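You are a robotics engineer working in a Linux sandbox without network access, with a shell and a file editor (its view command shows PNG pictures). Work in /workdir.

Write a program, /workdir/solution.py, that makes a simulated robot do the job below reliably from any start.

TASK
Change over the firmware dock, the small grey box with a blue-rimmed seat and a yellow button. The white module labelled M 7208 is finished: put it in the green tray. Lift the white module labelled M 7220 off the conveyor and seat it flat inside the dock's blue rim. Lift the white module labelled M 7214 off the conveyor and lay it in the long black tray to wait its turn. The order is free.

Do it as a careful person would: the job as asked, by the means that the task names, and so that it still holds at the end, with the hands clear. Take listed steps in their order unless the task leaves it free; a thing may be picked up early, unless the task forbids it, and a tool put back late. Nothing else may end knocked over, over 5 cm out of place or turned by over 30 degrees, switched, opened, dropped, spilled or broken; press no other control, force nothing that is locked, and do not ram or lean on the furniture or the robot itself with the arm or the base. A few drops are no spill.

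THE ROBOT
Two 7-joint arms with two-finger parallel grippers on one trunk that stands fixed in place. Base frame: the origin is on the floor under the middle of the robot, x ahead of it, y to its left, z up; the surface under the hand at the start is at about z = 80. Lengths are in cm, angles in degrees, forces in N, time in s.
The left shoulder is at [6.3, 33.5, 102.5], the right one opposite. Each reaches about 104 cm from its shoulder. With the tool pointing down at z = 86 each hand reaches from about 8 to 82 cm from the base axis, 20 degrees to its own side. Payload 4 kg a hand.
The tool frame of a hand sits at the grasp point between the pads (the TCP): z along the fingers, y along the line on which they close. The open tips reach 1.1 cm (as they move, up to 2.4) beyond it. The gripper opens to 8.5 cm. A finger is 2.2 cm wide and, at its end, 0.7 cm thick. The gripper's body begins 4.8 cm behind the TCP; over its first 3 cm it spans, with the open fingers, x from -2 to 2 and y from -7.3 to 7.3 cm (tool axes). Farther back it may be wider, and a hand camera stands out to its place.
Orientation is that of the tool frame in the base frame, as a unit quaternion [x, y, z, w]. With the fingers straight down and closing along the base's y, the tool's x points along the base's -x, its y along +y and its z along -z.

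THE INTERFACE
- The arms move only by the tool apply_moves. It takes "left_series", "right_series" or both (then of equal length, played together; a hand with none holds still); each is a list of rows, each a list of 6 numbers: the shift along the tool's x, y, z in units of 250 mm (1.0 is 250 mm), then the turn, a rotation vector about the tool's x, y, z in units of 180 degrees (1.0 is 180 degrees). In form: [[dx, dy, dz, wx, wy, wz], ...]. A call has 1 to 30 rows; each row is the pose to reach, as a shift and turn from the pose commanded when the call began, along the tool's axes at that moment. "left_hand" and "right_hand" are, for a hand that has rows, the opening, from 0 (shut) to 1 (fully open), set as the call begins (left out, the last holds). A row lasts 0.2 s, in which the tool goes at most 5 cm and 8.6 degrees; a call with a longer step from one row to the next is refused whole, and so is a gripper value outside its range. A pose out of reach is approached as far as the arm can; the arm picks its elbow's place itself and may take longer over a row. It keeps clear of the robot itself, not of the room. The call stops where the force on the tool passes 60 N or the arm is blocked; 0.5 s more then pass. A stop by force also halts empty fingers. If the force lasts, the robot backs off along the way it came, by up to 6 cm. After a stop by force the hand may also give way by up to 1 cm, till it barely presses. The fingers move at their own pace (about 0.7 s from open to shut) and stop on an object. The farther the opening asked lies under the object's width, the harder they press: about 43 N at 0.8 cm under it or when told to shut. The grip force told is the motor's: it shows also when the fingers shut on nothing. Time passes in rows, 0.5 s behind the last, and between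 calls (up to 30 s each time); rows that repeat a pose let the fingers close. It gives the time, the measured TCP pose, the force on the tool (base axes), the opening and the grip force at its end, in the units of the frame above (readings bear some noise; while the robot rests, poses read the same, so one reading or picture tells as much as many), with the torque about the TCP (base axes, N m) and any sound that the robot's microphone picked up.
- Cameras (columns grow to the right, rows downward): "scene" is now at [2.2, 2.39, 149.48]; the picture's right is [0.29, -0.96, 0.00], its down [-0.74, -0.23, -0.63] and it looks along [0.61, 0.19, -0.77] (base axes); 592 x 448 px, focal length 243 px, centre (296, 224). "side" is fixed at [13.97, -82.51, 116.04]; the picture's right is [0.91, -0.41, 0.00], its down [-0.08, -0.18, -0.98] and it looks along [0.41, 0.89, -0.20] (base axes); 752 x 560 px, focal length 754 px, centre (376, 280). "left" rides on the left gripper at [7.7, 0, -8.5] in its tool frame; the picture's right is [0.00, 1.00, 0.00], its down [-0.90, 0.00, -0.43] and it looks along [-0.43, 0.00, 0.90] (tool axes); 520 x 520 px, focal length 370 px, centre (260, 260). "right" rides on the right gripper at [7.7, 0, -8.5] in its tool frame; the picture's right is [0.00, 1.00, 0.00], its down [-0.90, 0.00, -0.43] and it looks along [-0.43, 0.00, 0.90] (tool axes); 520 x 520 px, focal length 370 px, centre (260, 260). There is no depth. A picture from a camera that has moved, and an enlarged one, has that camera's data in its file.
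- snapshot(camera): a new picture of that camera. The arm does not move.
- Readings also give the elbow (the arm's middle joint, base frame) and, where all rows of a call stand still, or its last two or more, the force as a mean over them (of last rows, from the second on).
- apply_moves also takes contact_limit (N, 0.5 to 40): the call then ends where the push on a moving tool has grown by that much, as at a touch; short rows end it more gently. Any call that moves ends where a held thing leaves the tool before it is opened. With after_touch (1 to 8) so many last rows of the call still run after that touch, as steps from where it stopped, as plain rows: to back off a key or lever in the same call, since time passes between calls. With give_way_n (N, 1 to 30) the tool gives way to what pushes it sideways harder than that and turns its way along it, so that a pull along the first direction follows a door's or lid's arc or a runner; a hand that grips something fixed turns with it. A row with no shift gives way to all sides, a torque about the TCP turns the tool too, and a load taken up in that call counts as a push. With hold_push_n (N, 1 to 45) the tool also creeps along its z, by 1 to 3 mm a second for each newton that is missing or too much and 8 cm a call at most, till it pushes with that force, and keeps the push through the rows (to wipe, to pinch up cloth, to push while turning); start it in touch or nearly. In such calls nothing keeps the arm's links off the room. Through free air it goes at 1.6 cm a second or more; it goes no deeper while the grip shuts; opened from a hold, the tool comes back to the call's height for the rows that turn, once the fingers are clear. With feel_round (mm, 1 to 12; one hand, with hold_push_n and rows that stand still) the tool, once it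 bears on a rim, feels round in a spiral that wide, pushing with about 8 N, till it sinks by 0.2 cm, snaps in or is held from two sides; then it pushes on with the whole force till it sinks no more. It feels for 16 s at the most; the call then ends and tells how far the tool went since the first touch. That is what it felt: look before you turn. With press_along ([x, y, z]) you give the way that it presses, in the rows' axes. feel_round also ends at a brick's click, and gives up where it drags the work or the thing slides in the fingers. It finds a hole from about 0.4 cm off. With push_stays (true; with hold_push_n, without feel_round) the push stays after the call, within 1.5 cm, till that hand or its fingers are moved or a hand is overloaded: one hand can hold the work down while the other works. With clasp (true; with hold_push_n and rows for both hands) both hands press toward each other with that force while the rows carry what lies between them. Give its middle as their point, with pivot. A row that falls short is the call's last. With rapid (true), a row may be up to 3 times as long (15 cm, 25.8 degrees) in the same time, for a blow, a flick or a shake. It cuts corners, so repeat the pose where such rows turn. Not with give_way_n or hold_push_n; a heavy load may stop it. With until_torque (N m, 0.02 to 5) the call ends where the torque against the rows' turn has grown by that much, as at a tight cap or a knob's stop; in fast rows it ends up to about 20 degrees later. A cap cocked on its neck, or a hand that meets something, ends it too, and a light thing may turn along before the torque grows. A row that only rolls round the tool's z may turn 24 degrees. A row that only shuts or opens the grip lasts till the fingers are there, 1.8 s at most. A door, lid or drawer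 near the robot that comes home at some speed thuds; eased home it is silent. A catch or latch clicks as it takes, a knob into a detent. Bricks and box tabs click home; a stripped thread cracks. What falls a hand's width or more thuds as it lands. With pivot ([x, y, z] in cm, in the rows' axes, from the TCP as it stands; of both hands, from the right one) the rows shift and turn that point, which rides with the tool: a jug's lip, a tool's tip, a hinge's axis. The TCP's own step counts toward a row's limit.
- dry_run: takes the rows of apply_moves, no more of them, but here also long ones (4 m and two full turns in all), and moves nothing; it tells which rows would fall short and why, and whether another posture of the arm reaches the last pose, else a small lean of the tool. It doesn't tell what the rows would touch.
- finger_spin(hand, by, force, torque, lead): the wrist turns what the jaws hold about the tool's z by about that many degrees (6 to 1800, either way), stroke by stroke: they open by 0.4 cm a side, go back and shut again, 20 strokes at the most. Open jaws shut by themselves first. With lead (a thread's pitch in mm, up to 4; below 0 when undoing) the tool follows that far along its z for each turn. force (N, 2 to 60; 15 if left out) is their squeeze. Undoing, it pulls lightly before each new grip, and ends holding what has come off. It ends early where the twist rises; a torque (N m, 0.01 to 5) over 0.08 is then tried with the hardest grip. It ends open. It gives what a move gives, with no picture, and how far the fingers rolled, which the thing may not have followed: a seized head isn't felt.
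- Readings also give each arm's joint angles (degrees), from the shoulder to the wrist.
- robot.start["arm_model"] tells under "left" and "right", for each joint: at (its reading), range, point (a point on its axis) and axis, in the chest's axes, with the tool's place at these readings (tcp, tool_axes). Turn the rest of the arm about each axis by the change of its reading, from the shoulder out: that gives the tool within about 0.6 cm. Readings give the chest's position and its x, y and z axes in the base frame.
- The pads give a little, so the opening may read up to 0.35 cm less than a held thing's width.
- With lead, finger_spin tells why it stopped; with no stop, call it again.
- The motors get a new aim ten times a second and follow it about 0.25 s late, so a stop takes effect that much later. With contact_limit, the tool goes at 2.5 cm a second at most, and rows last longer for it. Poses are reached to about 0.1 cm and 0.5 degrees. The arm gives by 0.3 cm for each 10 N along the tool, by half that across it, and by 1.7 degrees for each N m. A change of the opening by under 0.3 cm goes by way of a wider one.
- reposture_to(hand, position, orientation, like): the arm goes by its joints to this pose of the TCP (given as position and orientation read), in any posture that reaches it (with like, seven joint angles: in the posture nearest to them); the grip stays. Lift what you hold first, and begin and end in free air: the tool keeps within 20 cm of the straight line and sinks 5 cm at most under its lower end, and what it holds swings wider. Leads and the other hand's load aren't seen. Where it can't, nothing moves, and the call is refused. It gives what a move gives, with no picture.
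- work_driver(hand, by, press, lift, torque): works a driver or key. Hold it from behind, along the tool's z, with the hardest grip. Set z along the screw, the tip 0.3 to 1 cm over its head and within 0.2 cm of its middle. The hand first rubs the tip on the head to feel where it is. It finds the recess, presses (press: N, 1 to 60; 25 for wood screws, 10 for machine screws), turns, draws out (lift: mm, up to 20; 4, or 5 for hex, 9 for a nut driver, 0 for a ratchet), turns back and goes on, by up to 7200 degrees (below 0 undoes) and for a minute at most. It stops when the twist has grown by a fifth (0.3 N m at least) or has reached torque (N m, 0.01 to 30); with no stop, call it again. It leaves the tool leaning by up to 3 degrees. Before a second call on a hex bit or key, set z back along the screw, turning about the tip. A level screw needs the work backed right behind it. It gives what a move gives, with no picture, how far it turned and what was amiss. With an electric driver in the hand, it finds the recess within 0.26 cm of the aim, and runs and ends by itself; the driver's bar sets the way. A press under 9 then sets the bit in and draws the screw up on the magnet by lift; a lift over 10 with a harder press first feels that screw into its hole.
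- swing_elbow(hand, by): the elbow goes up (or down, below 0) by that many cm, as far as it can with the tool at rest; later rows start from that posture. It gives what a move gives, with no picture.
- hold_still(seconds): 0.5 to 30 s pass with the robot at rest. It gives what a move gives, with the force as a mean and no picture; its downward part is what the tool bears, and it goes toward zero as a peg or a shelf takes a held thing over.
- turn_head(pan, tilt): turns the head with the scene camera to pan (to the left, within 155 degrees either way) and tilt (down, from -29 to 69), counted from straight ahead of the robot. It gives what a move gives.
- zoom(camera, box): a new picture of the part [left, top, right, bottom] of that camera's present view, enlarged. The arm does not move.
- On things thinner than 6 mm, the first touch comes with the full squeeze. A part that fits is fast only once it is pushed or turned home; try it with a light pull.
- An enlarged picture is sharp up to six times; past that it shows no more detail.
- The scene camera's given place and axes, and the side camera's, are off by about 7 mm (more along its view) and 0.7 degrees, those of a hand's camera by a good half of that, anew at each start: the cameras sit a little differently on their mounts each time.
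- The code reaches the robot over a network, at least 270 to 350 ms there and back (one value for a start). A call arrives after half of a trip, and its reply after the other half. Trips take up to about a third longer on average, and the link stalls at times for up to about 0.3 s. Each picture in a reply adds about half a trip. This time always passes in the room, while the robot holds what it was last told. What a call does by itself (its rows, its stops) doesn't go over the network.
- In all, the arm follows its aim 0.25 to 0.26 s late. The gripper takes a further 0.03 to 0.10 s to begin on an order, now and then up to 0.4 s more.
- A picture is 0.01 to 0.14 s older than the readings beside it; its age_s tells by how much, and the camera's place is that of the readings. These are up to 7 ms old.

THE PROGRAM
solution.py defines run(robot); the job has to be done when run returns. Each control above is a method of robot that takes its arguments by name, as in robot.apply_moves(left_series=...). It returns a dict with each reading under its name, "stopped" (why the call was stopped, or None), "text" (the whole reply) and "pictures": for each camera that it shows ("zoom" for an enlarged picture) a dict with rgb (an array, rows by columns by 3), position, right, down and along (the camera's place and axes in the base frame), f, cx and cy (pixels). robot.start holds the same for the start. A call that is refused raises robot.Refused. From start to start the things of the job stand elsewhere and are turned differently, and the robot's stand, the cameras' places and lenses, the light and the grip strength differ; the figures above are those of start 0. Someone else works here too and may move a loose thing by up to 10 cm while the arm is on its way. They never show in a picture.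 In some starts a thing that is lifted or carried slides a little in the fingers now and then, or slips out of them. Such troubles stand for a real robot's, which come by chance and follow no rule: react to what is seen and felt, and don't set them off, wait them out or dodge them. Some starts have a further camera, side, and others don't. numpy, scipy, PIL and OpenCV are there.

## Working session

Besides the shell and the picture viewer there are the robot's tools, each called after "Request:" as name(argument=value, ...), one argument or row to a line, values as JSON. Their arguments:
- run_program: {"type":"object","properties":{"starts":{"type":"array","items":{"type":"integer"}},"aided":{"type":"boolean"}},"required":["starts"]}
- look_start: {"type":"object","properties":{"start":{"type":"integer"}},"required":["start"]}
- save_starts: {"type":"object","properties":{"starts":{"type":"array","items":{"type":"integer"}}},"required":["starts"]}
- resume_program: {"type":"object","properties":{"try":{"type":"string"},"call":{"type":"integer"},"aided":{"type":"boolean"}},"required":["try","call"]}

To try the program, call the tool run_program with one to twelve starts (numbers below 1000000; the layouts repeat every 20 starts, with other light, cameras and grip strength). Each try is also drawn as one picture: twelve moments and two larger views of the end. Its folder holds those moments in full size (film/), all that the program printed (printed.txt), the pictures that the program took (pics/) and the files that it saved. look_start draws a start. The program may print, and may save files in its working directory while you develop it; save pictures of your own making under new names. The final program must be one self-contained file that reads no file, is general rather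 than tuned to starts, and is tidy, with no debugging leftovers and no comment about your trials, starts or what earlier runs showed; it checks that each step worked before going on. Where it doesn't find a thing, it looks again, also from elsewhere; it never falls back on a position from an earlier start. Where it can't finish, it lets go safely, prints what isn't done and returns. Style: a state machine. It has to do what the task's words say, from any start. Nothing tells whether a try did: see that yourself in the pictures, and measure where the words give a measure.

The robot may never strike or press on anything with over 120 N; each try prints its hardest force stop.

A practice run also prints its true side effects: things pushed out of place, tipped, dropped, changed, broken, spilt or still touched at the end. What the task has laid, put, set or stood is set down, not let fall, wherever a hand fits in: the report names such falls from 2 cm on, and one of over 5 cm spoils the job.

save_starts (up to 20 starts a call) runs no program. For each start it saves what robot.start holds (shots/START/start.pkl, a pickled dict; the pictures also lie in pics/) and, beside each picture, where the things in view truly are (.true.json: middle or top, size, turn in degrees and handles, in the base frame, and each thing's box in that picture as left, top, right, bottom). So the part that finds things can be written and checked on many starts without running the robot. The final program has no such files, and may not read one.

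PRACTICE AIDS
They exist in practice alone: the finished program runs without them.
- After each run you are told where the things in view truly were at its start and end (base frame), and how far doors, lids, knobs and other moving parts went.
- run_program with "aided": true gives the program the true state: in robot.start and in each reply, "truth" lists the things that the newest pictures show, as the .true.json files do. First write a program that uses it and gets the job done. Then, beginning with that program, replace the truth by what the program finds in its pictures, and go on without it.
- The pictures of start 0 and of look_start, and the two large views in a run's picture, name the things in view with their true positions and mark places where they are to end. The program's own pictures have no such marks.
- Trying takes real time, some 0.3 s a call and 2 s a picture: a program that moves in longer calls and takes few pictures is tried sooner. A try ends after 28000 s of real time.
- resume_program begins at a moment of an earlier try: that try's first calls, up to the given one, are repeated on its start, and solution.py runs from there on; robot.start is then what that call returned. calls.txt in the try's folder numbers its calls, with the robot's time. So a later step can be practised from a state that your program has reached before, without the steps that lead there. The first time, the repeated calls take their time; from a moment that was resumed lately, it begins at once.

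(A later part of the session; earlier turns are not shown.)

```bash
cd /workdir; cat src/e_states.py
```

```text
# -------------------------------------------------------------------- the state machine

class Changeover:
    """Each state is a method that does one step, checks it, and returns the next state.

    prepare -> survey -> gauge_dock -> choose, then for each module
    approach -> grasp -> carry -> set_down -> release -> verify -> choose,
    and, when nothing is left to choose, final_check -> finish. A module that cannot be grasped
    squarely leads to slide, one that cannot be got at to look_closer, one that is not where it
    was to search, a step that goes wrong to recover, and too many tries to abandon.
    """

    def __init__(self, robot):
        self.robot = robot
        self.arms = {side: Arm(robot, side) for side in SHOULDERS}
        self.head = Camera(robot, "scene")
        self.station, self.face = Station(), Face()
        self.arm = self.arms["right"]   # the one at work; the other one rests
        self.label = self.goal = self.plan = self.place = None
        self.done, self.checked, self.abandoned = set(), set(), {}
        self.visits = Counter()
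        self.barred = []                # grasps that have failed since the last good one
        self.misses = 0                 # times that the held module did not come to lie flat
        self.dock_gauged = False

    def run(self):
        state = self.prepare
        while state is not None:
            self.visits[state.__name__, self.label] += 1
            if self.visits[state.__name__, self.label] > MOST_VISITS and state != self.choose:
                state = self.abandon
            try:
                state = state()
            except (Mishap, self.robot.Refused) as mishap:
                print(f"Setback: {mishap}")
                state = self.recover

    # Moving

    def take_route(self, tool):
        """Takes the working hand to a pose on a planned path; tells whether there was one."""
        arm = self.arm
        if arm.is_at(tool, 0.3, 1.0):
            return True
        points = hand_points(arm.width)
        if arm.grip is not None:
            points = np.concatenate([points, transform(arm.grip, module_points())])
        for path in itertools.islice(self.station.routes(arm.side, arm.tool, tool, points), 4):
            if (len(path) <= 4 and arm.is_at(tool, 6.0, 15.0)) or arm.can_follow(path):
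                arm.cruise(path)
                return True
        return False

    def travel(self, tool):
        """Takes the working hand to a pose through free air, by way of an easy posture if need be."""
        arm = self.arm
        if self.take_route(tool):
            return
        if not self.take_route(arm.ready):
            self.rise(arm)
        arm.swing_to(arm.ready)
        if not self.take_route(tool):
            arm.swing_to(within_reach(arm.side, raised(tool, max(SAFE_Z - tool[2, 3], 0.0))))
            arm.follow(sweep(arm.side, arm.tool, tool))

    @staticmethod
    def rise(arm):
        heights = np.arange(SAFE_Z - arm.tool[2, 3], 0.0, -3.0)[::-1]
        arm.follow([within_reach(arm.side, raised(arm.tool, height)) for height in heights])

    def park(self, arm):
        if not arm.is_at(arm.rest, 2.0, 5.0):
            self.rise(arm)
            arm.swing_to(arm.rest)

    def take_arm(self, side):
        if side != self.arm.side:
            self.park(self.arm)
        self.arm = self.arms[side]

    def go_look_at(self, rotation, target, distance, slant):
        """Brings the hand's camera to bear on the target, leaning the hand if that eases the arm."""
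        side = self.arm.side
        axis = np.cross(target - SHOULDERS[side], (0.0, 0.0, 1.0))
        leans = np.array([0.0, 10.0, 20.0, 30.0, -10.0, -20.0])
        turns = Rotation.from_rotvec(np.outer(leans, axis / np.linalg.norm(axis)), degrees=True)
        tools = vantage(turns.as_matrix() @ rotation, target, distance, slant)
        tools[:, 2, 3] = np.maximum(tools[:, 2, 3], LOOK_Z)
        self.travel(within_reach(side, tools[np.argmin(strain(side, tools) + abs(leans) / 7.0)]))
        return self.arm.look()

    def sweep_with_hands(self, places, distance=38.0):
        """Views of the places, one after another, each from the nearer hand."""
        for place in places:
            self.take_arm("left" if place[1] > 0.0 else "right")
            away = place - SHOULDERS[self.arm.side]
            lean = np.clip(np.hypot(*away[:2]) - 55.0, 0.0, 40.0)
            rotation = attitude(np.degrees(np.arctan2(away[1], away[0])), 0.0, lean)
            yield place, self.go_look_at(rotation, place, distance, -0.3)

    # Seeing

    def sight_holder(self, view, name, around, half_size):
        """Looks for a holder round a pose and notes where it is; returns the sighting or None."""
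        sighting = find_holder(view, name, around, half_size, self.station.holders.get(name))
        if sighting is not None:
            self.station.holders[name] = sighting.pose
        return sighting

    def mask_surroundings(self, view):
        """Hides the furniture, the modules and the floor, where no tray is to be looked for."""
        for name, (frame, low, high) in zip(FURNITURE, self.station.furniture()):
            view.hide(frame, np.add(low, (0.0, 0.0, 2.5 * (name in RAISED_FURNITURE))), high)
        x0, x1, y0, _ = BENCH_TOP
        view.hide(self.station.holders["dock"], (x0, y0 - 80.0, BENCH_Z), (x1, y0, BENCH_Z))
        for module in self.station.modules.values():
            view.hide(module, -MODULE, MODULE)

    def track_tray(self, view, name):
        """Sees with the hand's camera where a known tray is now; returns the sighting or None."""
        if self.arm.grip is not None:
            view.hide(self.arm.tool @ self.arm.grip, -MODULE - 0.2, MODULE + 0.2)
        self.mask_surroundings(view)
        return self.sight_holder(view, name, self.station.holders[name], (28.0, 28.0))

    def inspect_tray(self, name, rotation):
        """Looks at a tray's far edge, from farther off if need be. One not seen is forgotten."""
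        holder, seen = HOLDERS[name], False
        ahead = rotation[:, 0] * (1.0, 1.0, 0.0) / np.hypot(*rotation[:2, 0])
        for distance in (28.0, 42.0):
            tray = raised(self.station.holders[name], holder.rim)
            target = tray[:3, 3] + (abs(ahead @ tray[:3, :2]) @ holder.outer - 4.5) * ahead
            view = self.go_look_at(rotation, target, distance, -0.1)
            if self.arm.grip is not None:
                self.measure_grip(view)
            sighting = self.track_tray(view, name)
            seen = seen or sighting is not None
            if sighting is not None and min(sighting.ends, sighting.sides) > 4.0:
                break
        if not seen:
            del self.station.holders[name]
        return seen

    def sight_modules(self, camera, view, around, half_size, heights):
        """Notes the modules that the view shows round a place; returns their labels."""
        seen = set()
        for height in heights:
            for module in self.face.find(view, level(*around[:2], height), half_size, ALL_YAWS, 3):
                module = self.face.laid_on(view, module, self.station.floor_under(module[:3, 3]))
                label = self.face.read(view, module)
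                if label is None:
                    close = camera.zoom(module[:3, 3], 7.0)
                    for again in self.face.find(close, module, 1.5, [0.0], 1):
                        label = self.face.read(close, again)
                if label is None or label in seen:
                    continue
                seen.add(label)
                known = self.station.modules.get(label)
                if camera is not self.head or known is None or gap(known, module)[0] > 3.5:
                    self.station.modules[label] = module
        return seen

    def sight_module(self, view):
        """Sees with the hand's camera where the module at hand lies; tells whether it was seen."""
        expected = self.station.modules[self.label][:3, 3]
        return self.label in self.sight_modules(self.arm.camera, view, expected, 14.0, [expected[2]])

    def measure_grip(self, view):
        """Sees whether the module has slid in the fingers; returns its pose."""
        arm = self.arm
        module = self.face.find_again(view, arm.tool @ arm.grip, Face.HELD)
        if module is not None:
            arm.grip = squared(np.linalg.inv(arm.tool) @ module)
        else:
            arm.update(self.robot.hold_still(seconds=1.0))
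            arm.check_hold()
        return arm.tool @ arm.grip

    def search_places(self, near):
        """Places that cover the bench and the belt, the nearest to the given point first."""
        x, y = combinations((30.0, 52.0, 74.0, 96.0), np.arange(-55.0, 56.0, 22.0))
        places = np.column_stack([x, y, np.full(len(x), BENCH_Z)])
        places = places[np.hypot(x, abs(y) - 33.5) < 102.0]
        return places[np.argsort(np.linalg.norm(places - near, axis=1))]

    # States

    def prepare(self):
        """Calibrates the hand cameras and takes the hands out of the head camera's view."""
        for side, arm in self.arms.items():
            correction, quality = calibrate_mount(self.robot.start["pictures"][side],
                                                  self.robot.start[f"{side}_grip_width"])
            self.park(arm)
            if quality < 0.8:
                second = calibrate_mount(arm.camera.look().picture, arm.width)
                correction, _ = max((correction, quality), second, key=lambda result: result[1])
            arm.camera.correction = correction
        return self.survey

    def survey(self):
        """Finds the dock and the trays, from more sides till all are found; then the modules."""
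        station, whole = self.station, level(48.0, 0.0, BENCH_Z)

        def views():
            for pan, tilt in HEAD_POSES:
                self.robot.turn_head(pan=pan, tilt=tilt)
                yield whole, (38.0, 72.0), self.head.look()
            if "dock" in station.holders:
                for place, view in self.sweep_with_hands(self.search_places(np.r_[BENCH_MIDDLE, 0.0])[:10]):
                    yield level(*place), (30.0, 30.0), view

        self.park(self.arm)
        for around, half_size, view in views():
            if "dock" in station.holders or self.sight_holder(view, "dock", around, half_size):
                self.mask_surroundings(view)
                for name in HOLDERS.keys() - station.holders.keys():
                    self.sight_holder(view, name, around, half_size)
            if len(station.holders) == len(HOLDERS):
                break
        for label, goal in GOALS.items():
            if not {"dock", goal} <= station.holders.keys() and label not in self.done:
                self.abandoned[label] = "its place was not found"
        if "dock" in station.holders and not station.modules and self.head.whole is view:
            dock = station.holders["dock"]
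            seat, belt = transform(dock, np.array([(0.0, 0.0, HOLDERS["dock"].floor + MODULE[2]),
                                                   (-33.0, 27.0, BELT_Z + MODULE[2])]))
            for place, zoomed, searched in ((seat, 9.0, 5.0), (belt, 17.0, 22.0)):
                self.sight_modules(self.head, self.head.zoom(place, zoomed), place, searched, [place[2]])
        return self.choose

    def gauge_dock(self):
        """Measures the dock closely from straight above. It is bolted down, so once is enough."""
        dock = self.station.holders["dock"]
        rim = raised(dock, HOLDERS["dock"].rim)[:3, 3]
        self.take_arm("left" if rim[1] > 0.0 else "right")
        for heading, distance in ((0.0, 21.0), (0.0, 32.0), (60.0, 21.0), (-60.0, 21.0)):
            view = self.go_look_at(attitude(heading, 0.0, 10.0), rim, distance, -0.2)
            sighting = self.sight_holder(view, "dock", dock, (20.0, 20.0))
            if sighting is not None and sighting.ends > 10.0 and sighting.sides > 15.0 and distance < 25.0:
                break
        self.dock_gauged = True
        return self.choose

    def choose(self):
        """Picks the next module that can be moved, and plans its trip."""
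        station = self.station
        pending = [label for label in GOALS if label not in self.done and label not in self.abandoned]
        if not pending:
            return self.final_check
        if not self.dock_gauged:
            return self.gauge_dock
        for self.label in pending:
            if self.label not in station.modules:
                return self.search
        for self.label in pending:
            if self.make_plan():
                return self.approach
        self.label, self.barred = min(pending, key=lambda label: self.visits["look_closer", label]), []
        return self.look_closer

    def look_closer(self):
        """Has a near look at a module for which no way was found."""
        if self.visits["look_closer", self.label] > 3:
            self.abandoned[self.label] = "no way was found to move it"
            return self.choose
        _, view = next(self.sweep_with_hands([self.station.modules[self.label][:3, 3]], 24.0))
        return self.choose if self.sight_module(view) else self.search

    def make_plan(self):
        """Plans the module's next trip, unless its place is still taken; tells whether there is one."""
        station, label = self.station, self.label
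        if GOALS[label] == "dock" and any(station.margin("dock", other) > -5.0
                                          for name, other in station.modules.items() if name != label):
            return False
        self.plan = station.best_plan(label, {side: arm.tool for side, arm in self.arms.items()}, self.barred)
        return self.plan is not None

    def approach(self):
        """Goes over the module, sees where it lies now, and plans again on that."""
        self.take_arm(self.plan.side)
        self.barred.append((self.plan.side, self.plan.pick))
        self.travel(hover(self.plan.pick))
        self.barred.pop()
        if not self.sight_module(self.arm.look()):
            return self.search
        if not self.make_plan():
            return self.choose
        near = self.plan.side == self.arm.side and self.arm.is_at(hover(self.plan.pick), 6.0, 30.0)
        return self.grasp if near else self.approach

    def grasp(self):
        """Goes down round the module, shuts the fingers and lifts it."""
        arm, plan = self.arm, self.plan
        module = self.station.modules[self.label]
        self.barred.append((plan.side, plan.pick))
        self.travel(hover(plan.pick))
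        if abs(arm.width - plan.width) > 0.15:
            arm.set_width(plan.width)
        arm.follow([raised(plan.pick, LIFT)], 2.0)
        touched = arm.feel(plan.pick, 0.5)
        found = self.face.find_again(arm.look(), module, Face.FREE)
        moved = found is None or np.any(np.greater(gap(found, module), (0.8, 8.0)))
        if moved or not touched:
            self.barred.pop()
        if moved or touched:
            arm.back_away()
            return self.approach
        arm.set_width(SQUEEZE_WIDTH)
        if not arm.is_gripping(1.4 if plan.goal == "aside" else 0.15):
            raise Mishap("the fingers did not shut on the module as they should")
        self.goal, self.barred, self.misses = plan.goal, [], 0
        if plan.goal == "aside":
            return self.slide
        arm.grip = plan.grip
        del self.station.modules[self.label]
        arm.back_away()
        return self.carry

    def slide(self):
        """Slides the pinched module to where it can be grasped squarely, and lets go."""
        arm = self.arm
        arm.play([raised(self.plan.place, 0.2)], 0.5, contact_limit=3.0 * TOUCH)
        self.station.modules[self.label] = arm.tool @ self.plan.grip
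        arm.set_width(OPEN_WIDTH)
        arm.back_away()
        return self.choose if self.sight_module(arm.look()) else self.search

    def plan_placement(self):
        """Plans how to set the held module down: at its goal, or else on the bench."""
        arm = self.arm
        for self.goal in dict.fromkeys((self.goal, "bench")):
            if self.goal == "bench" or self.goal in self.station.holders:
                spots = self.station.spots(self.goal, self.label)
                self.place, _ = self.station.placement(arm.side, arm.grip, *spots, self.label, self.place)
                if self.place is not None:
                    return
        raise Mishap("no way was found to set the module down")

    def carry(self):
        """Plans where to set the module down; on the way to a tray, sees where that is now."""
        self.measure_grip(self.arm.look())
        self.place = None
        self.plan_placement()
        if self.goal in TRAYS:
            if not self.inspect_tray(self.goal, self.place[:3, :3]):
                print(f"The {self.goal} is out of sight; the module waits on the bench.")
            self.plan_placement()
        return self.set_down

    def set_down(self):
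        """Lowers the module till it touches, and makes sure that it lies where it should."""
        arm, station, goal = self.arm, self.station, self.goal
        self.travel(hover(self.place))
        view = arm.look()
        self.measure_grip(view)
        if goal in TRAYS:
            before = station.holders[goal]
            if self.track_tray(view, goal) and gap(before, station.holders[goal])[0] > 2.5:
                return self.carry
        self.plan_placement()
        if self.goal != goal or not arm.is_at(hover(self.place), 4.0, 15.0):
            return self.set_down
        aim = self.place @ arm.grip @ level(*AIM_SHIFTS[self.misses], 0.0) @ np.linalg.inv(arm.grip)
        arm.follow([raised(aim, LIFT)], 1.5)
        touched = arm.feel(raised(aim, 0.6), 0.5) or arm.feel(raised(aim, -0.9), 0.2)
        module = self.measure_grip(arm.look())
        if touched and station.rests_in(goal, module):
            return self.release
        arm.back_away()
        self.misses += 1
        if self.misses == len(AIM_SHIFTS):
            self.goal, self.misses, self.dock_gauged = "bench", 0, False
        return self.carry

    def release(self):
        """Lets go, draws the hand back and looks at the result."""
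        arm, station, label = self.arm, self.station, self.label
        module = station.modules[label] = arm.tool @ arm.grip
        arm.grip = None
        arm.set_width(RELEASE_WIDTH)
        arm.back_away()
        if self.goal != GOALS[label]:
            station.modules[label] = level(*module[:2, 3], BENCH_Z + MODULE[2], yaw_of(module))
            return self.choose if len(station.holders) == len(HOLDERS) else self.survey
        return self.verify

    def verify(self):
        """Checks with the hand's camera that the module lies flat inside its holder."""
        station, label, goal = self.station, self.label, GOALS[self.label]
        view = self.arm.look()
        if not self.sight_module(view):
            return self.search
        if goal in TRAYS and not (self.track_tray(view, goal) or self.inspect_tray(goal, self.arm.tool[:3, :3])):
            return self.survey
        if station.rests_in(goal, station.modules[label]):
            print(f"M {label} lies in the {goal}.")
            self.done.add(label)
        return self.choose

    def search(self):
        """Looks for a module: round where it last was, then all over, by head and by hand."""
        station, label = self.station, self.label
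        last = station.modules.pop(label, None)
        near = np.r_[BENCH_MIDDLE, BENCH_Z] if last is None else last[:3, 3]
        near = np.r_[near[:2], station.floor_under(near)]
        heights = (BENCH_Z + 2.5, BELT_Z + MODULE[2])

        def views():
            if last is not None and not self.arm.is_at(self.arm.rest, 2.0, 5.0):
                yield self.arm.camera, near, self.go_look_at(self.arm.tool[:3, :3], near, 36.0, -0.3)
            self.park(self.arm)
            self.robot.turn_head(pan=HEAD_POSES[0][0], tilt=HEAD_POSES[0][1])
            self.head.look()
            places = np.vstack([near, self.search_places(near)])
            for place in places:
                yield self.head, place, self.head.zoom(place, 16.0)
            for place, view in self.sweep_with_hands(places):
                yield self.arm.camera, place, view

        for camera, place, view in views():
            if label in self.sight_modules(camera, view, place, 22.0, heights):
                return self.choose
        self.abandoned[label] = "it was not found"
        return self.choose

    def recover(self):
        """Gets the hand into free air after a setback, and goes on from what it then holds."""
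        arm = self.arm
        arm.update(self.robot.hold_still(seconds=0.5))
        if arm.grip is not None and arm.is_gripping():
            self.rise(arm)
            return self.carry
        if arm.grip is not None:
            self.station.modules[self.label], arm.grip = arm.tool @ arm.grip, None
            arm.set_width(OPEN_WIDTH)
            return self.search
        if arm.width < RELEASE_WIDTH - 0.2:
            arm.set_width(self.plan.width)
        self.park(arm)
        return self.choose if self.station.holders else self.survey

    def abandon(self):
        """Gives up a module after too many tries; one that is held is set down on the bench."""
        arm = self.arm
        if self.label is None or self.label in self.abandoned:
            return self.finish
        self.abandoned[self.label] = "it took too many tries"
        if arm.grip is not None:
            self.goal = "bench"
            with contextlib.suppress(Mishap, self.robot.Refused):
                self.plan_placement()
                self.travel(raised(self.place, LIFT))
            arm.feel(raised(arm.tool, BENCH_Z - arm.tool[2, 3]), 0.5)
            self.station.modules[self.label], arm.grip = arm.tool @ arm.grip, None
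            arm.set_width(RELEASE_WIDTH)
            arm.back_away()
        return self.choose

    def final_check(self):
        """With both hands clear, sees that every module that was set down is still in place."""
        station = self.station
        for self.label in sorted(self.done - self.checked):
            self.park(self.arm)
            if self.head.whole is None or not self.checked:
                self.head.look()
            self.checked.add(self.label)
            before = station.modules[self.label]
            place = before[:3, 3]
            seen = self.sight_modules(self.head, self.head.zoom(place, 12.0), place, 12.0, [place[2]])
            if self.label not in seen or station.modules[self.label] is not before:
                self.done.remove(self.label)
                next(self.sweep_with_hands([station.modules[self.label][:3, 3]]))
                return self.verify
        return self.finish

    def finish(self):
        for label, goal in GOALS.items():
            if label not in self.done:
                reason = self.abandoned.get(label, "the work could not go on")
                print(f"Not done: M {label} is not in the {goal}, as {reason}.")
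        try:
            self.park(self.arm)
        except (Mishap, self.robot.Refused) as mishap:
            print(f"The {self.arm.side} hand could not be parked: {mishap}")
        if len(self.done) == len(GOALS):
            print("The changeover is done.")


def run(robot):
    Changeover(robot).run()
```

```bash
cd /workdir; ls runs; ls dev; cat dev/debug_tail.py; cat dev/summ.py dev/sheet.py dev/ed.py; cat dev/ds.py
```

```text
002_start0
003_start0
003_start7
004_start20
005_start22
005_start29
005_start34
005_start40
006_start41
006_start42
006_start43
006_start44
006_start45
006_start46
006_start47
006_start48
006_start50
006_start51
006_start52
006_start60
007_start61
007_start66
007_start67
007_start68
007_start69
007_start71
007_start73
007_start75
007_start76
007_start77
007_start78
007_start79
ba.pkl
ba.py
build.sh
common.py
debug_tail.py
ds.py
ed.py
fing.py
hv.py
probe_lib.py
reach.py
sheet.py
summ.py
t_face.py
t_face2.py
t_false.py
t_fing.py
t_held.py
t_holder.py
t_plan.py
t_rand.py
t_scene.py
t_sil.py
vis.py
vis_old.py


# ---- development trace
import time as _time, pickle as _pickle, builtins as _b
def print(*a):
    with open('trace.txt','a') as f: _b.print(*a,file=f)
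    if not str(a[0]).startswith((' ','==')): _b.print(*a)
def _ang(T):
    a=Rotation.from_matrix(T[:3,:3]@FINGERS_DOWN).as_euler('ZXY',degrees=True); return np.array([a[0],a[1],-a[2]])
def _p(T): return 'None' if T is None else '(%.2f %.2f %.2f yaw %.1f tilt %.1f)'%(*T[:3,3],yaw_of(T),tilt_of(T))
class _Spy:
    def __init__(s,r): s.r=r; s.n=0; s.t=0; s.pics=0
    def __getattr__(s,k):
        f=getattr(s.r,k)
        if k in('start','Refused'): return f
        def g(**a):
            q=f(**a); s.n+=1; s.t=q.get('time_s',s.t)
            ex=[l for l in q['text'].split('\n') if not l.startswith(('left_','right_','chest','head','time','truth')) and 'joints allow' not in l]
            side=a.get('hand') or ('left' if 'left_series' in a else 'right' if 'right_series' in a else None)
            m=f"   [{s.n}] {k} t={s.t}"
            if side and side+'_position' in q and k!='dry_run':
                T=pose(q[side+'_position'],Rotation.from_quat(q[side+'_orientation']).as_matrix())
                m+=f" {side} n={len(a.get(side+'_series',[]))} {T[:3,3]} {np.round(_ang(T),1)} w={q[side+'_grip_width']} F={q[side+'_contact_force']} j={np.round(q[side+'_joint angles']).astype(int)} e={q[side+'_elbow'][2]:.0f}"
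            if k in('snapshot','zoom'): m+=' '+a['camera']; ex=[]
            print(m,' | '.join(ex)[:200])
            return q
        return g
def _trace(cls,name,show):
    f=getattr(cls,name)
    def g(self,*a,**k):
        t=_time.process_time(); r=f(self,*a,**k); m=show(self,a,r)
        if m: print('  ',name,m,'%.1fs'%(_time.process_time()-t))
        return r
    g.__name__=name; setattr(cls,name,g)
def _state(name):
    f=getattr(Changeover,name)
    def g(self):
        print('==',name,self.label,self.goal); return f(self)
    g.__name__=name; setattr(Changeover,name,g)
for _n in 'prepare survey gauge_dock choose look_closer approach grasp slide carry set_down release verify search recover abandon final_check finish'.split(): _state(_n)
_trace(Changeover,'sight_holder',lambda s,a,r:f"{a[1]} {r and r[1:]} {_p(s.station.holders.get(a[1]))}")
_trace(Changeover,'sight_modules',lambda s,a,r:str({l:_p(s.station.modules[l]) for l in r}))
_trace(Face,'find_again',lambda s,a,r:f"{_p(r)} expected {_p(a[1])}")
_trace(Changeover,'make_plan',lambda s,a,r:r and f"{s.label}->{s.plan.goal} {s.plan.side} cost {s.plan.cost:.1f} at {s.plan.pick[:3,3]} {np.round(_ang(s.plan.pick))} w {s.plan.width} skew {(_ang(s.plan.pick)[0]-yaw_of(s.station.modules[s.label])+90)%180-90:.0f}" or 'none')
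_trace(Changeover,'plan_placement',lambda s,a,r:f"{s.goal} module {_p(s.place@s.arm.grip)} tool {np.round(_ang(s.place))}")
_cm=calibrate_mount
def calibrate_mount(*a):
    r=_cm(*a); print('      mount',np.round(r[0][:3,3],2),round(r[1],2)); _pickle.dump(r,open('mount_%d.pkl'%(len(_M)),'wb')); _M.append(r); return r
_M=[]
_ff=Face.fit
def _fit(self,view,face,spread):
    r=_ff(self,view,face,spread)
    if r[1]>0.55: print('      face fit',_p(r[0]),'match %.2f'%r[1],'flat' if spread[2]<1 else '')
    return r
Face.fit=_fit
_LOG=[]
def _keep(kind,**k):
    v=k.pop('view'); p=dict(v.picture); p['rgb']=cv2.imencode('.jpg',np.asarray(p['rgb'])[...,::-1],[cv2.IMWRITE_JPEG_QUALITY,97])[1]
    _LOG.append(dict(kind=kind,picture=p,camera=v.camera,**k)); _pickle.dump(_LOG,open('views.pkl','wb'))
_th=Changeover.sight_holder
def _track(self,view,name,around,half):
    _keep('holder',view=view,clear=np.packbits(view.clear>0),around=around,half=half,name=name,n=self.robot.n,tool=self.arm.tool,width=self.arm.width,grip=self.arm.grip,holders=dict(self.station.holders),modules=dict(self.station.modules))
    return _th(self,view,name,around,half)
Changeover.sight_holder=_track
def run(robot):
    np.set_printoptions(precision=2,suppress=True,linewidth=200)
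    Changeover(_Spy(robot)).run()
import sys,re
for run in sys.argv[1:]:
    L=open(run+'/trace.txt').read().split('\n'); out=[]; state=''; plan=''
    for i,l in enumerate(L):
        if l.startswith('=='):
            state=l.split()[1]
            if state=='grasp': out.append('G['+plan+']')
            elif state not in('choose','prepare','survey','gauge_dock','finish','carry','release'): out.append({'approach':'a','set_down':'S','verify':'v','final_check':'F'}.get(state,state.upper()))
        elif 'make_plan' in l:
            m=re.search(r'(\d{4})->(\w)[a-z ]*? (l|r)(?:eft|ight) cost ([\d.]+) at \[.*?\] \[(.*?)\] w \S+ skew (\S+)',l)
            if m: plan=f"{m[1][2:]}>{m[2]} {m[3]} c{m[4]} {','.join(x.rstrip('.') for x in m[5].split()[1:])} k{m[6]}"
            else: out.append('NOPLAN')
        elif l.startswith('Setback'): out.append('!'+l[9:32]+'!')
        elif 'would fall short' in l: out.append('d')
        elif 'reposture_to' in l and state not in('prepare','approach','final_check','finish','search'): out.append('R')
        elif state=='grasp' and 'apply_moves' in l and ' n=1 ' in l:
            w=float(re.search(r' w=([\d.]+)',l)[1])
            if w<7.5: out.append('w%.2f'%w)
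        elif state=='grasp' and 'stopped in row' in l: out.append('touch')
    print(run[5:],' '.join(out))
import sys,cv2,numpy as np
# sheet.py cols size run:name ...
cols,size=int(sys.argv[1]),int(sys.argv[2]); ims=[]
for a in sys.argv[3:]:
    r,n=a.split(':'); im=cv2.imread(f'/workdir/runs/{r}/pics/{n}.png'); k=size/max(im.shape[:2])
    im=cv2.resize(im,None,fx=k,fy=k,interpolation=cv2.INTER_AREA); c=np.zeros((size,size,3),np.uint8); c[:im.shape[0],:im.shape[1]]=im
    cv2.putText(c,a[4:],(4,16),0,0.5,(0,0,255),1); ims.append(c)
while len(ims)%cols: ims.append(ims[0]*0)
cv2.imwrite('/workdir/view/a.png',np.vstack([np.hstack(ims[k:k+cols]) for k in range(0,len(ims),cols)]))
def edit(p,pairs):
    s=open(p).read()
    for a,b in pairs:
        assert s.count(a)==1,(p,a,s.count(a))
        s=s.replace(a,b)
    open(p,'w').write(s)
def between(p,a,b,new):
    s=open(p).read(); i=s.index(a); j=s.index(b,i) if b else len(s); open(p,'w').write(s[:i]+new+s[j:])
"""Pairs the stored pictures with the trace."""
import sys; sys.path.insert(0,'/workdir/dev')
from hv import *
NUM=r'\((-?[\d.]+) (-?[\d.]+) (-?[\d.]+) yaw (-?[\d.]+) tilt ([\d.]+)\)'
def entries(run):
    files=[f[:-4].split('/')[-1] for f in sorted(glob.glob(run+'/pics/*.png')) if '/000_' not in f]
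    out=[]; state=None; cur=None; k=0; width={}
    for l in open(run+'/trace.txt'):
        if l.startswith('=='): state=l.split()[1:]; continue
        m=re.search(r' (left|right) n=.* w=([\d.]+)',l)
        if m: width[m[1]]=float(m[2])
        m=re.match(r'\s+\[(\d+)\] (\w+) t=\S+ ?(\w*)',l)
        if m:
            if m[2] in('snapshot','zoom'):
                if k>=len(files): break
                cur=dict(run=run,name=files[k],call=int(m[1]),camera=m[3],kind=m[2],state=state,lines=[],width=width.get(m[3])); out.append(cur); k+=1
                assert cur['name'].split('_')[1] in(m[3],'zoom'),(cur,)
            elif m[2]!='dry_run': cur=None
        elif cur is not None: cur['lines'].append(l.strip())
    return out
def view_of(e):
    j=json.load(open(f"{e['run']}/pics/{e['name']}.json")); j['rgb']=cv2.imread(f"{e['run']}/pics/{e['name']}.png")[...,::-1].copy()
    v=V.View(j); e['tool']=v.camera@np.linalg.inv(V.nominal_mount())
    if e['camera'] in('left','right'):
        v.camera=v.camera@pickle.load(open(f"{e['run']}/mount_{int(e['camera']=='right')}.pkl",'rb'))[0]
    return v
if __name__=='__main__':
    import collections
    H=collections.defaultdict(list)
    for run in sorted(glob.glob('runs/007_*')):
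        for e in entries(run):
            for l in e['lines']:
                m=re.match('face fit '+NUM+r' match ([\d.]+) *$',l)
                if not m: continue
                x,y,z,yaw,tilt,match=map(float,m.groups())
                held=e['width'] is not None and e['width']<6.8
                onfloor=min(abs(z-f) for f in(83.05,83.45,85.55,93.05))<(3 if e['camera']=='scene' else 1.2)
                H['held' if held else e['camera'][0]=='s' and 'head' or 'hand', tilt<7 and (held or onfloor)].append(match)
    for k,v in sorted(H.items()): print(k,len(v),np.histogram(v,[.6,.7,.75,.8,.84,.86,.88,.9,.92,.94,1])[0])
    print([ (e['name'],e['call']) for e in entries('runs/007_start76') if e['call'] in(87,92,95)],[ (e['name'],e['call']) for e in entries('runs/007_start68') if e['call'] in(90,95)],[ (e['name'],e['call']) for e in entries('runs/007_start61') if e['call'] in(70,123)])
```

```bash
cd /workdir; d=$(ls -d runs/007_*73*); echo $d; ls $d; cat $d/printed.txt | head -30; grep -n "STATE\|state" $d/trace.txt | head -80
```

```text
runs/007_start73
calls.txt
film
film.png
mount_0.pkl
mount_1.pkl
pics
printed.txt
solution.py
trace.txt
views.pkl
M 7208 lies in the green tray.
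M 7220 lies in the dock.
solution.py:540: RuntimeWarning: divide by zero encountered in scalar divide
  gains = [np.std(seen[part]) / np.std(template[part]) if part.sum() > 30 else 1.0
The black tray is out of sight; the module waits on the bench.
Not done: M 7214 is not in the black tray, as it took too many tries.
```

```bash
cd /workdir; python dev/summ.py runs/007_*; grep -n "^==\|sight_holder\|plan_placement" runs/007_start73/trace.txt | sed -n 1,75p | cut -c1-220
```

```text
007_start61 a G[08>g r c2.3 0,-0 k0] w6.20 S v a G[20>d r c6.0 0,52 k0] w6.20 S S v a G[14>b l c3.2 0,45 k0] w6.22 S S v F v SEARCH a SEARCH a SEARCH a SEARCH a SEARCH a SEARCH a SEARCH a SEARCH a SEARCH a SEARCH a SEARCH a SEARCH a SEARCH a SEARCH a SEARCH a SEARCH a SEARCH a SEARCH a SEARCH a SEARCH ABANDON F
007_start66 a G[08>g r c2.9 0,25 k0] w6.18 S v a G[20>d l c4.4 0,35 k0] w6.23 S v a G[14>b l c2.0 0,35 k0] w6.19 touch !the module has slipped ! RECOVER SEARCH a G[14>b l c2.0 0,35 k0] w6.19 S v F
007_start67 a G[08>g r c3.0 0,15 k0] w6.21 S v a G[20>d l c7.0 0,35 k0] w6.18 S S S S S S S S S S S S S S S S S S S S ABANDON R a G[14>b l c1.4 0,35 k0] w6.20 S v F
007_start68 a G[08>g l c4.2 0,35 k0] w6.21 S v a G[20>a r c6.8 0,58 k-7] w6.36 SLIDE a G[20>d r c3.9 0,45 k0] a a G[20>d r c3.4 0,35 k0] w6.22 touch !the module has slipped ! RECOVER SEARCH a G[20>d r c3.4 0,35 k0] w6.19 !the module is not to be! RECOVER SEARCH a G[20>d r c8.6 16,35 k-3] w6.24 S S v a G[14>b l c3.3 0,35 k0] w6.18 S v F
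007_start69 a G[08>g r c2.5 0,15 k0] w6.20 S v a G[20>a r c7.7 0,58 k-20] w6.54 SLIDE a G[20>d r c4.1 -0,45 k0] w6.18 S v a G[14>b r c3.5 0,52 k0] !the right hand fell sho! RECOVER !the right hand fell sho! RECOVER !the right hand fell sho! RECOVER !the right hand fell sho! RECOVER !the right hand fell sho! RECOVER !the right hand fell sho! RECOVER !the right hand fell sho! RECOVER !the right hand fell sho! RECOVER !the right hand fell sho! RECOVER !the right hand fell sho! RECOVER R a G[14>a l c5.0 0,45 k-14] w6.21 SLIDE a G[14>b l c1.8 0,15 k0] w6.20 S v F v SEARCH a SEARCH a SEARCH a SEARCH NOPLAN LOOK_CLOSER SEARCH NOPLAN LOOK_CLOSER SEARCH NOPLAN LOOK_CLOSER SEARCH a SEARCH a SEARCH a SEARCH a SEARCH a SEARCH a SEARCH a SEARCH a SEARCH a SEARCH a SEARCH a SEARCH a SEARCH a SEARCH a ABANDON F
007_start71 a G[08>g r c3.2 0,25 k0] w6.22 S v a G[20>d r c3.7 0,25 k0] w6.19 S v a G[14>b r c2.7 0,35 k0] w6.21 S v F
007_start73 a G[08>g r c3.3 0,25 k0] w6.20 S v a G[20>d l c3.7 0,45 k0] w6.17 S v a G[14>b r c2.0 0,35 k0] w6.18 S S S S S S S S S S S S S S S S S S S S ABANDON F
007_start75 a G[08>g l c3.4 0,25 k-0] w6.19 S v a G[20>d r c4.1 0,45 k0] touch a G[20>d r c4.7 0,45 k0] w6.21 S v a G[14>b l c6.4 0,58 k0] w6.18 S v F
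007_start76 a G[08>g r c3.4 0,15 k0] w6.22 S v a G[20>b l c3.0 0,35 k0] w6.21 touch !the module has slipped ! RECOVER SEARCH a G[20>b l c3.0 0,35 k0] w6.22 S a G[20>d r c2.8 0,-0 k0] w6.22 S !the module is not to be! RECOVER !the module is not to be! RECOVER !no way was found to set! RECOVER !no way was found to set! RECOVER !no way was found to set! RECOVER !no way was found to set! RECOVER !no way was found to set! RECOVER !no way was found to set! RECOVER !no way was found to set! RECOVER !no way was found to set! RECOVER !no way was found to set! RECOVER !no way was found to set! RECOVER !no way was found to set! RECOVER !no way was found to set! RECOVER !no way was found to set! RECOVER !no way was found to set! RECOVER !no way was found to set! RECOVER !no way was found to set! RECOVER !no way was found to set! RECOVER ABANDON a G[14>b l c1.9 0,45 k0] w6.18 S v F
007_start77 a G[08>g l c4.0 0,25 k0] w6.20 S v a G[20>d l c4.0 0,52 k0] w6.19 S v a G[14>b l c1.6 0,15 k-0] w6.20 S v F
007_start78 a G[08>g r c4.1 0,25 k0] w6.22 S v a G[20>d r c3.3 0,15 k0] a a G[20>d r c3.6 0,25 k-0] w6.19 S v a G[14>b l c1.4 0,15 k0] w6.19 S v F
007_start79 a G[08>g r c3.2 0,15 k0] w6.20 S v a G[20>b l c2.1 0,35 k-0] w6.17 S a G[20>d r c2.8 0,-0 k0] w6.22 S v a G[14>b r c0.9 0,15 k0] w6.20 S v F
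1:== prepare None None
6:== survey None None
9:   sight_holder dock (np.float64(12.5), np.float64(19.0), np.float64(4.5)) (54.85 -25.97 0.00 yaw -89.6 tilt 0.0) 0.9s
10:   sight_holder black tray (np.float64(11.5), np.float64(40.0), np.float64(0.0)) (54.98 0.12 0.00 yaw -26.2 tilt 0.0) 1.9s
11:   sight_holder green tray (np.float64(26.0), np.float64(25.0), np.float64(0.0)) (34.86 36.43 0.00 yaw 82.4 tilt 0.0) 2.1s
23:== choose None None
24:== gauge_dock None None
29:   sight_holder dock (np.float64(14.0), np.float64(22.0), np.float64(0.0)) (55.06 -25.57 0.00 yaw -90.0 tilt 0.0) 0.4s
30:== choose None None
32:== approach 7208 None
41:== grasp 7208 None
51:== carry 7208 green tray
55:   plan_placement green tray module (34.86 36.43 81.90 yaw -97.6 tilt 0.0) tool [82. -1. 25.] 0.0s
62:   sight_holder green tray (np.float64(13.0), np.float64(18.5), np.float64(0.0)) (34.86 36.76 0.00 yaw 82.4 tilt 0.0) 2.0s
63:   plan_placement green tray module (34.86 36.76 81.90 yaw -97.6 tilt 0.0) tool [82. -1. 24.] 0.0s
64:== set_down 7208 green tray
70:   sight_holder green tray (np.float64(13.0), np.float64(16.0), np.float64(0.0)) (34.85 36.68 0.00 yaw 82.4 tilt 0.0) 1.6s
71:   plan_placement green tray module (34.85 36.68 81.90 yaw -97.6 tilt 0.0) tool [82. -1. 24.] 0.0s
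78:== release 7208 green tray
81:== verify 7208 green tray
87:   sight_holder green tray (np.float64(25.0), np.float64(16.0), np.float64(0.0)) (34.87 36.70 0.00 yaw 82.4 tilt 0.0) 1.9s
89:== choose 7208 green tray
91:== approach 7220 green tray
105:== grasp 7220 green tray
115:== carry 7220 dock
119:   plan_placement dock module (55.06 -25.57 84.00 yaw -90.0 tilt 0.0) tool [-90.   1.  44.] 0.0s
120:== set_down 7220 dock
127:   plan_placement dock module (55.06 -25.57 84.00 yaw -90.0 tilt 0.0) tool [-90.   2.  43.] 0.0s
134:== release 7220 dock
137:== verify 7220 dock
144:== choose 7220 dock
146:== approach 7214 dock
159:== grasp 7214 dock
167:== carry 7214 black tray
171:   plan_placement black tray module (52.14 1.52 81.90 yaw 153.8 tilt 0.0) tool [-26.  -0.  35.] 0.0s
177:   sight_holder black tray None (54.98 0.12 0.00 yaw -26.2 tilt 0.0) 1.2s
183:   sight_holder black tray None (54.98 0.12 0.00 yaw -26.2 tilt 0.0) 1.1s
185:   plan_placement bench module (42.07 -5.56 81.50 yaw -60.0 tilt 0.0) tool [120.  -0.  36.] 0.1s
186:== set_down 7214 bench
194:   plan_placement bench module (42.07 -5.56 81.50 yaw -60.0 tilt 0.0) tool [120.  -0.  36.] 0.1s
201:== carry 7214 bench
205:   plan_placement bench module (42.07 -5.56 81.50 yaw -60.0 tilt 0.0) tool [120.  -0.  35.] 0.1s
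206:== set_down 7214 bench
211:   plan_placement bench module (42.07 -5.56 81.50 yaw -60.0 tilt 0.0) tool [120.  -0.  35.] 0.0s
218:== carry 7214 bench
222:   plan_placement bench module (42.07 -5.56 81.50 yaw -60.0 tilt 0.0) tool [120.  -0.  35.] 0.0s
223:== set_down 7214 bench
228:   plan_placement bench module (42.07 -5.56 81.50 yaw -60.0 tilt 0.0) tool [120.  -0.  35.] 0.0s
235:== carry 7214 bench
239:   plan_placement bench module (42.07 -5.56 81.50 yaw -60.0 tilt 0.0) tool [120.  -0.  34.] 0.0s
240:== set_down 7214 bench
245:   plan_placement bench module (42.07 -5.56 81.50 yaw -60.0 tilt 0.0) tool [120.   0.  34.] 0.1s
252:== carry 7214 bench
256:   plan_placement bench module (42.07 -5.56 81.50 yaw -90.0 tilt 0.0) tool [90.  0. 33.] 0.0s
257:== set_down 7214 bench
263:   plan_placement bench module (42.07 -5.56 81.50 yaw -90.0 tilt 0.0) tool [90.  0. 33.] 0.1s
270:== carry 7214 bench
274:   plan_placement bench module (42.07 -5.56 81.50 yaw -90.0 tilt 0.0) tool [90.  0. 32.] 0.1s
275:== set_down 7214 bench
280:   plan_placement bench module (42.07 -5.56 81.50 yaw -90.0 tilt 0.0) tool [90. -0. 32.] 0.1s
287:== carry 7214 bench
291:   plan_placement bench module (42.07 -5.56 81.50 yaw -90.0 tilt 0.0) tool [90.  0. 31.] 0.1s
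292:== set_down 7214 bench
297:   plan_placement bench module (42.07 -5.56 81.50 yaw -90.0 tilt 0.0) tool [90.  0. 31.] 0.1s
304:== carry 7214 bench
308:   plan_placement bench module (42.07 -5.56 81.50 yaw -90.0 tilt 0.0) tool [90. -0. 30.] 0.1s
309:== set_down 7214 bench
314:   plan_placement bench module (42.07 -5.56 81.50 yaw -90.0 tilt 0.0) tool [90. -0. 30.] 0.0s
321:== carry 7214 bench
325:   plan_placement bench module (42.07 -5.56 81.50 yaw -90.0 tilt 0.0) tool [90. -0. 29.] 0.0s
326:== set_down 7214 bench
331:   plan_placement bench module (42.07 -5.56 81.50 yaw -90.0 tilt 0.0) tool [90. -0. 29.] 0.0s
338:== carry 7214 bench
342:   plan_placement bench module (42.07 -5.56 81.50 yaw -90.0 tilt 0.0) tool [90. -0. 28.] 0.1s
343:== set_down 7214 bench
```

View /workdir/runs/007_start73/film.png

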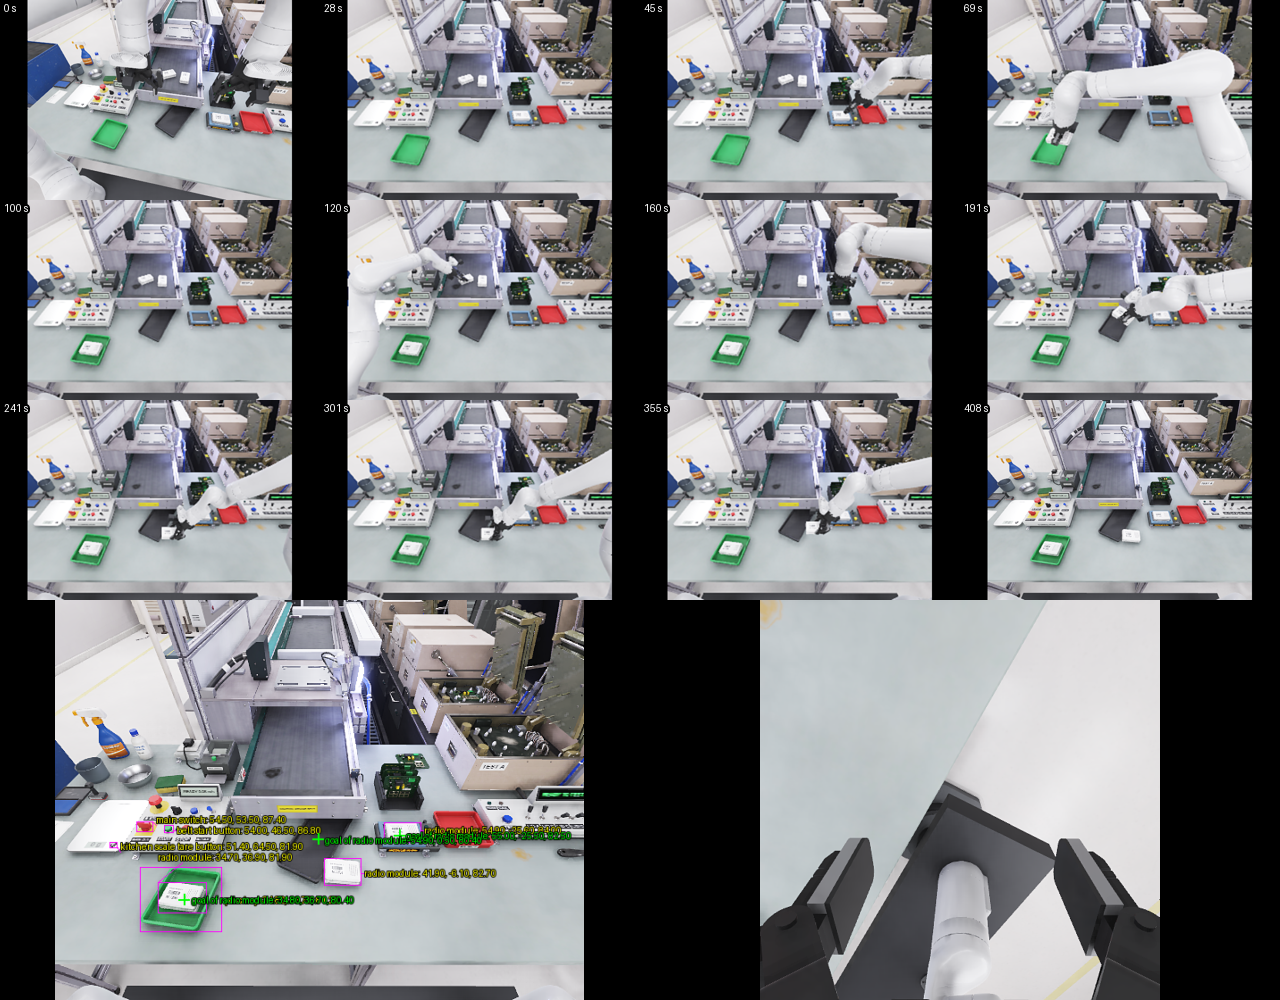

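```bash
cd /workdir; n=$(grep -n "Setback" runs/007_start69/trace.txt | head -1 | cut -d: -f1); sed -n "$((n-62)),$((n+12))p" runs/007_start69/trace.txt | cut -c1-230 | grep -v "face fit"
```

```text
   [54] dry_run t=148.0 every row is in reach
   [55] apply_moves t=153.2 right n=3 [ 82.4   -3.64 101.77] [ 4.8 -0.1 44.9] w=8.5 F=[-0.2, -0.2, -0.2] j=[  14   51  -32   56 -120  -46  127] e=129 
   [56] snapshot t=153.2 right 
   sight_modules {'7220': '(87.78 -3.15 91.50 yaw 4.7 tilt 0.0)'} 1.7s
   make_plan 7220->dock right cost 4.1 at [86.5  -3.26 93.54] [ 5. -0. 45.] w 7.7 skew 0 1.2s
== grasp 7220 aside
   [57] apply_moves t=157.9 right n=1 [ 82.39  -3.63 101.79] [ 4.8 -0.1 45.1] w=7.7 F=[-0.1, 0.3, -0.2] j=[  14   50  -32   56 -120  -46  126] e=129 
   [58] apply_moves t=159.6 right n=4 [86.47 -3.21 97.06] [ 4.2  0.3 44.8] w=7.7 F=[-1.1, 0.5, 1.0] j=[  15   59  -32   48 -119  -45  129] e=124 
   [59] apply_moves t=162.1 right n=8 [86.51 -3.32 93.54] [ 4.8  0.1 44.8] w=7.7 F=[-0.7, -0.1, 0.2] j=[  14   60  -30   51 -116  -41  125] e=124 
   [60] snapshot t=162.1 right 
   find_again (87.70 -3.19 91.49 yaw 4.8 tilt 0.9) expected (87.78 -3.15 91.50 yaw 4.7 tilt 0.0) 0.3s
   [61] apply_moves t=164.2 right n=1 [86.49 -3.27 93.47] [ 4.8  0.1 45.2] w=6.18 F=[0.0, -0.4, 0.4] j=[  15   60  -30   52 -116  -40  124] e=124 
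   [62] apply_moves t=166.8 right n=8 [ 82.34  -3.63 101.72] [ 4.8  0.1 44.8] w=6.18 F=[-0.5, 0.1, -0.4] j=[  14   50  -32   57 -120  -46  127] e=129 
== carry 7220 dock
   [63] snapshot t=166.8 right 
   find_again (83.64 -3.44 99.75 yaw 4.8 tilt 0.6) expected (83.61 -3.52 99.68 yaw 4.8 tilt 0.2) 0.3s
   plan_placement dock module (55.01 -25.45 84.00 yaw -90.1 tilt 0.0) tool [-90.   1.  45.] 0.0s
== set_down 7220 dock
   [64] dry_run t=166.8 every row is in reach
   [65] apply_moves t=171.0 right n=9 [ 66.72 -12.76 100.84] [-48.4   0.5  44.9] w=6.18 F=[0.0, -0.1, -0.5] j=[  31   45  -16   65 -123  -80   74] e=133 
   [66] apply_moves t=173.8 right n=10 [ 55.12 -20.01  94.27] [-90.2   0.9  45. ] w=6.18 F=[0.0, -0.1, -1.6] j=[  31   50  -10   67 -139  -96   43] e=130 
   [67] snapshot t=173.8 right 
   find_again (55.09 -21.29 92.32 yaw -90.1 tilt 1.0) expected (55.22 -21.32 92.31 yaw -90.1 tilt 0.2) 0.3s
   plan_placement dock module (55.01 -25.45 84.00 yaw -90.1 tilt 0.0) tool [-90.   2.  44.] 0.0s
   [68] apply_moves t=176.6 right n=5 [ 55.04 -24.22  89.36] [-90.3   1.7  44.5] w=6.18 F=[0.3, -0.2, -1.0] j=[  27   50   -9   77 -137  -86   38] e=130 
   [69] apply_moves t=178.7 right n=6 [ 54.82 -24.07  86.65] [-90.2   1.7  44.6] w=6.18 F=[-0.3, 0.1, 0.1] j=[  28   52   -8   78 -137  -83   36] e=128 
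   [70] apply_moves t=180.9 right n=9 [ 54.99 -24.14  86.06] [-90.4   1.4  44.5] w=6.18 F=[-0.1, 1.2, -0.6] j=[  28   53   -8   77 -137  -83   36] e=128 stopped in row 6 (right hand): the force on the tool changed by as much as wa
   [71] snapshot t=180.9 right 
   find_again (55.01 -25.42 84.02 yaw -90.5 tilt 0.7) expected (54.98 -25.41 84.10 yaw -90.3 tilt 0.3) 0.5s
== release 7220 dock
   [72] apply_moves t=183.3 right n=1 [ 55.   -24.16  86.08] [-90.4   1.4  44. ] w=7.7 F=[0.3, 0.4, 0.3] j=[  28   52   -8   78 -138  -82   36] e=128 
   [73] apply_moves t=185.8 right n=8 [ 54.82 -19.86  94.35] [-90.4   1.5  43.9] w=7.7 F=[0.0, 0.1, -0.7] j=[  31   49  -10   68 -139  -95   42] e=131 
== verify 7220 dock
   [74] snapshot t=185.8 right 
   sight_modules {'7208': '(52.50 -35.66 83.79 yaw -84.5 tilt 29.0)', '7220': '(54.98 -25.45 84.00 yaw -90.5 tilt 0.0)'} 1.9s
M 7220 lies in the dock.
== choose 7220 dock
   make_plan 7214->black tray right cost 4.2 at [80.33 15.46 92.91] [54.  0. 52.] w 7.7 skew 0 1.4s
== approach 7214 dock
   [75] dry_run t=185.8 every row is in reach
   [76] apply_moves t=193.9 right n=14 [65.65 -4.68 98.9 ] [-21.    0.5  48. ] w=7.7 F=[0.1, 0.2, -0.4] j=[  33   39  -19   83 -110  -60   74] e=135 
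   [77] apply_moves t=197.9 right n=13 [ 77.5   11.33 100.45] [53.6  0.2 51.8] w=7.7 F=[-0.1, 1.1, -1.0] j=[  0  75 -90  56 -99 -47 175] e=114 
   [78] swing_elbow t=199.1 right n=0 [ 77.49  11.34 100.5 ] [53.6  0.1 51.9] w=7.7 F=[0.3, -0.2, 0.1] j=[  0  75 -90  56 -99 -47 175] e=114 right hand out of reach, approached as far as the arm can: row 1
   [79] snapshot t=199.1 right 
   sight_modules {'7214': '(80.91 16.22 91.50 yaw -124.3 tilt 0.0)'} 1.0s
   make_plan 7214->black tray right cost 3.5 at [80.08 14.99 92.91] [56.  0. 52.] w 7.7 skew 0 0.8s
== grasp 7214 dock
   [80] apply_moves t=202.7 right n=1 [ 77.46  11.27 100.56] [54.2  0.2 51.9] w=7.7 F=[0.3, -0.1, 1.2] j=[   1   80 -103   56  -87  -55  175] e=110 
   [81] swing_elbow t=203.9 right n=0 [ 77.43  11.31 100.51] [54.1  0.2 51.9] w=7.7 F=[0.4, 0.4, 0.4] j=[   0   80 -101   56  -89  -54  175] e=111 right hand out of reach, approached as far as the arm can: row 1
   [82] apply_moves t=205.0 right n=4 [ 77.57  11.44 100.3 ] [54.1  0.2 51.9] w=7.7 F=[0.0, 0.1, 0.4] j=[   0   80 -101   56  -89  -53  175] e=111 right hand out of reach, approached as far as the arm can: row 1 (row 1: joint 7 at
Setback: the right hand fell short of its way
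== recover 7214 dock
   [83] hold_still t=206.4 
   [84] apply_moves t=208.2 right n=3 [ 77.56  11.41 101.2 ] [54.1  0.2 51.9] w=7.7 F=[-0.3, 1.0, 0.3] j=[   1   79 -102   55  -89  -54  176] e=111 right hand out of reach, approached as far as the arm can: row 1 (row 1: joint 7 a
Setback: the right hand fell short of its way
== recover 7214 dock
   [85] hold_still t=209.6 
   [86] apply_moves t=211.6 right n=3 [ 77.53  11.32 101.97] [53.8 -0.1 52.1] w=7.7 F=[-0.2, 0.7, -0.5] j=[   1   78 -102   55  -89  -54  175] e=112 right hand out of reach, approached as far as the arm can: row 2 (row 2: joint 7 
Setback: the right hand fell short of its way
== recover 7214 dock
   [87] hold_still t=213.0 
   [88] apply_moves t=214.0 right n=2 [ 77.54  11.33 102.58] [53.7 -0.1 52.1] w=7.7 F=[-0.4, 0.6, -0.5] j=[   1   78 -102   55  -90  -55  176] e=112 right hand out of reach, approached as far as the arm can: row 1 (row 1: joint 7 
Setback: the right hand fell short of its way
```

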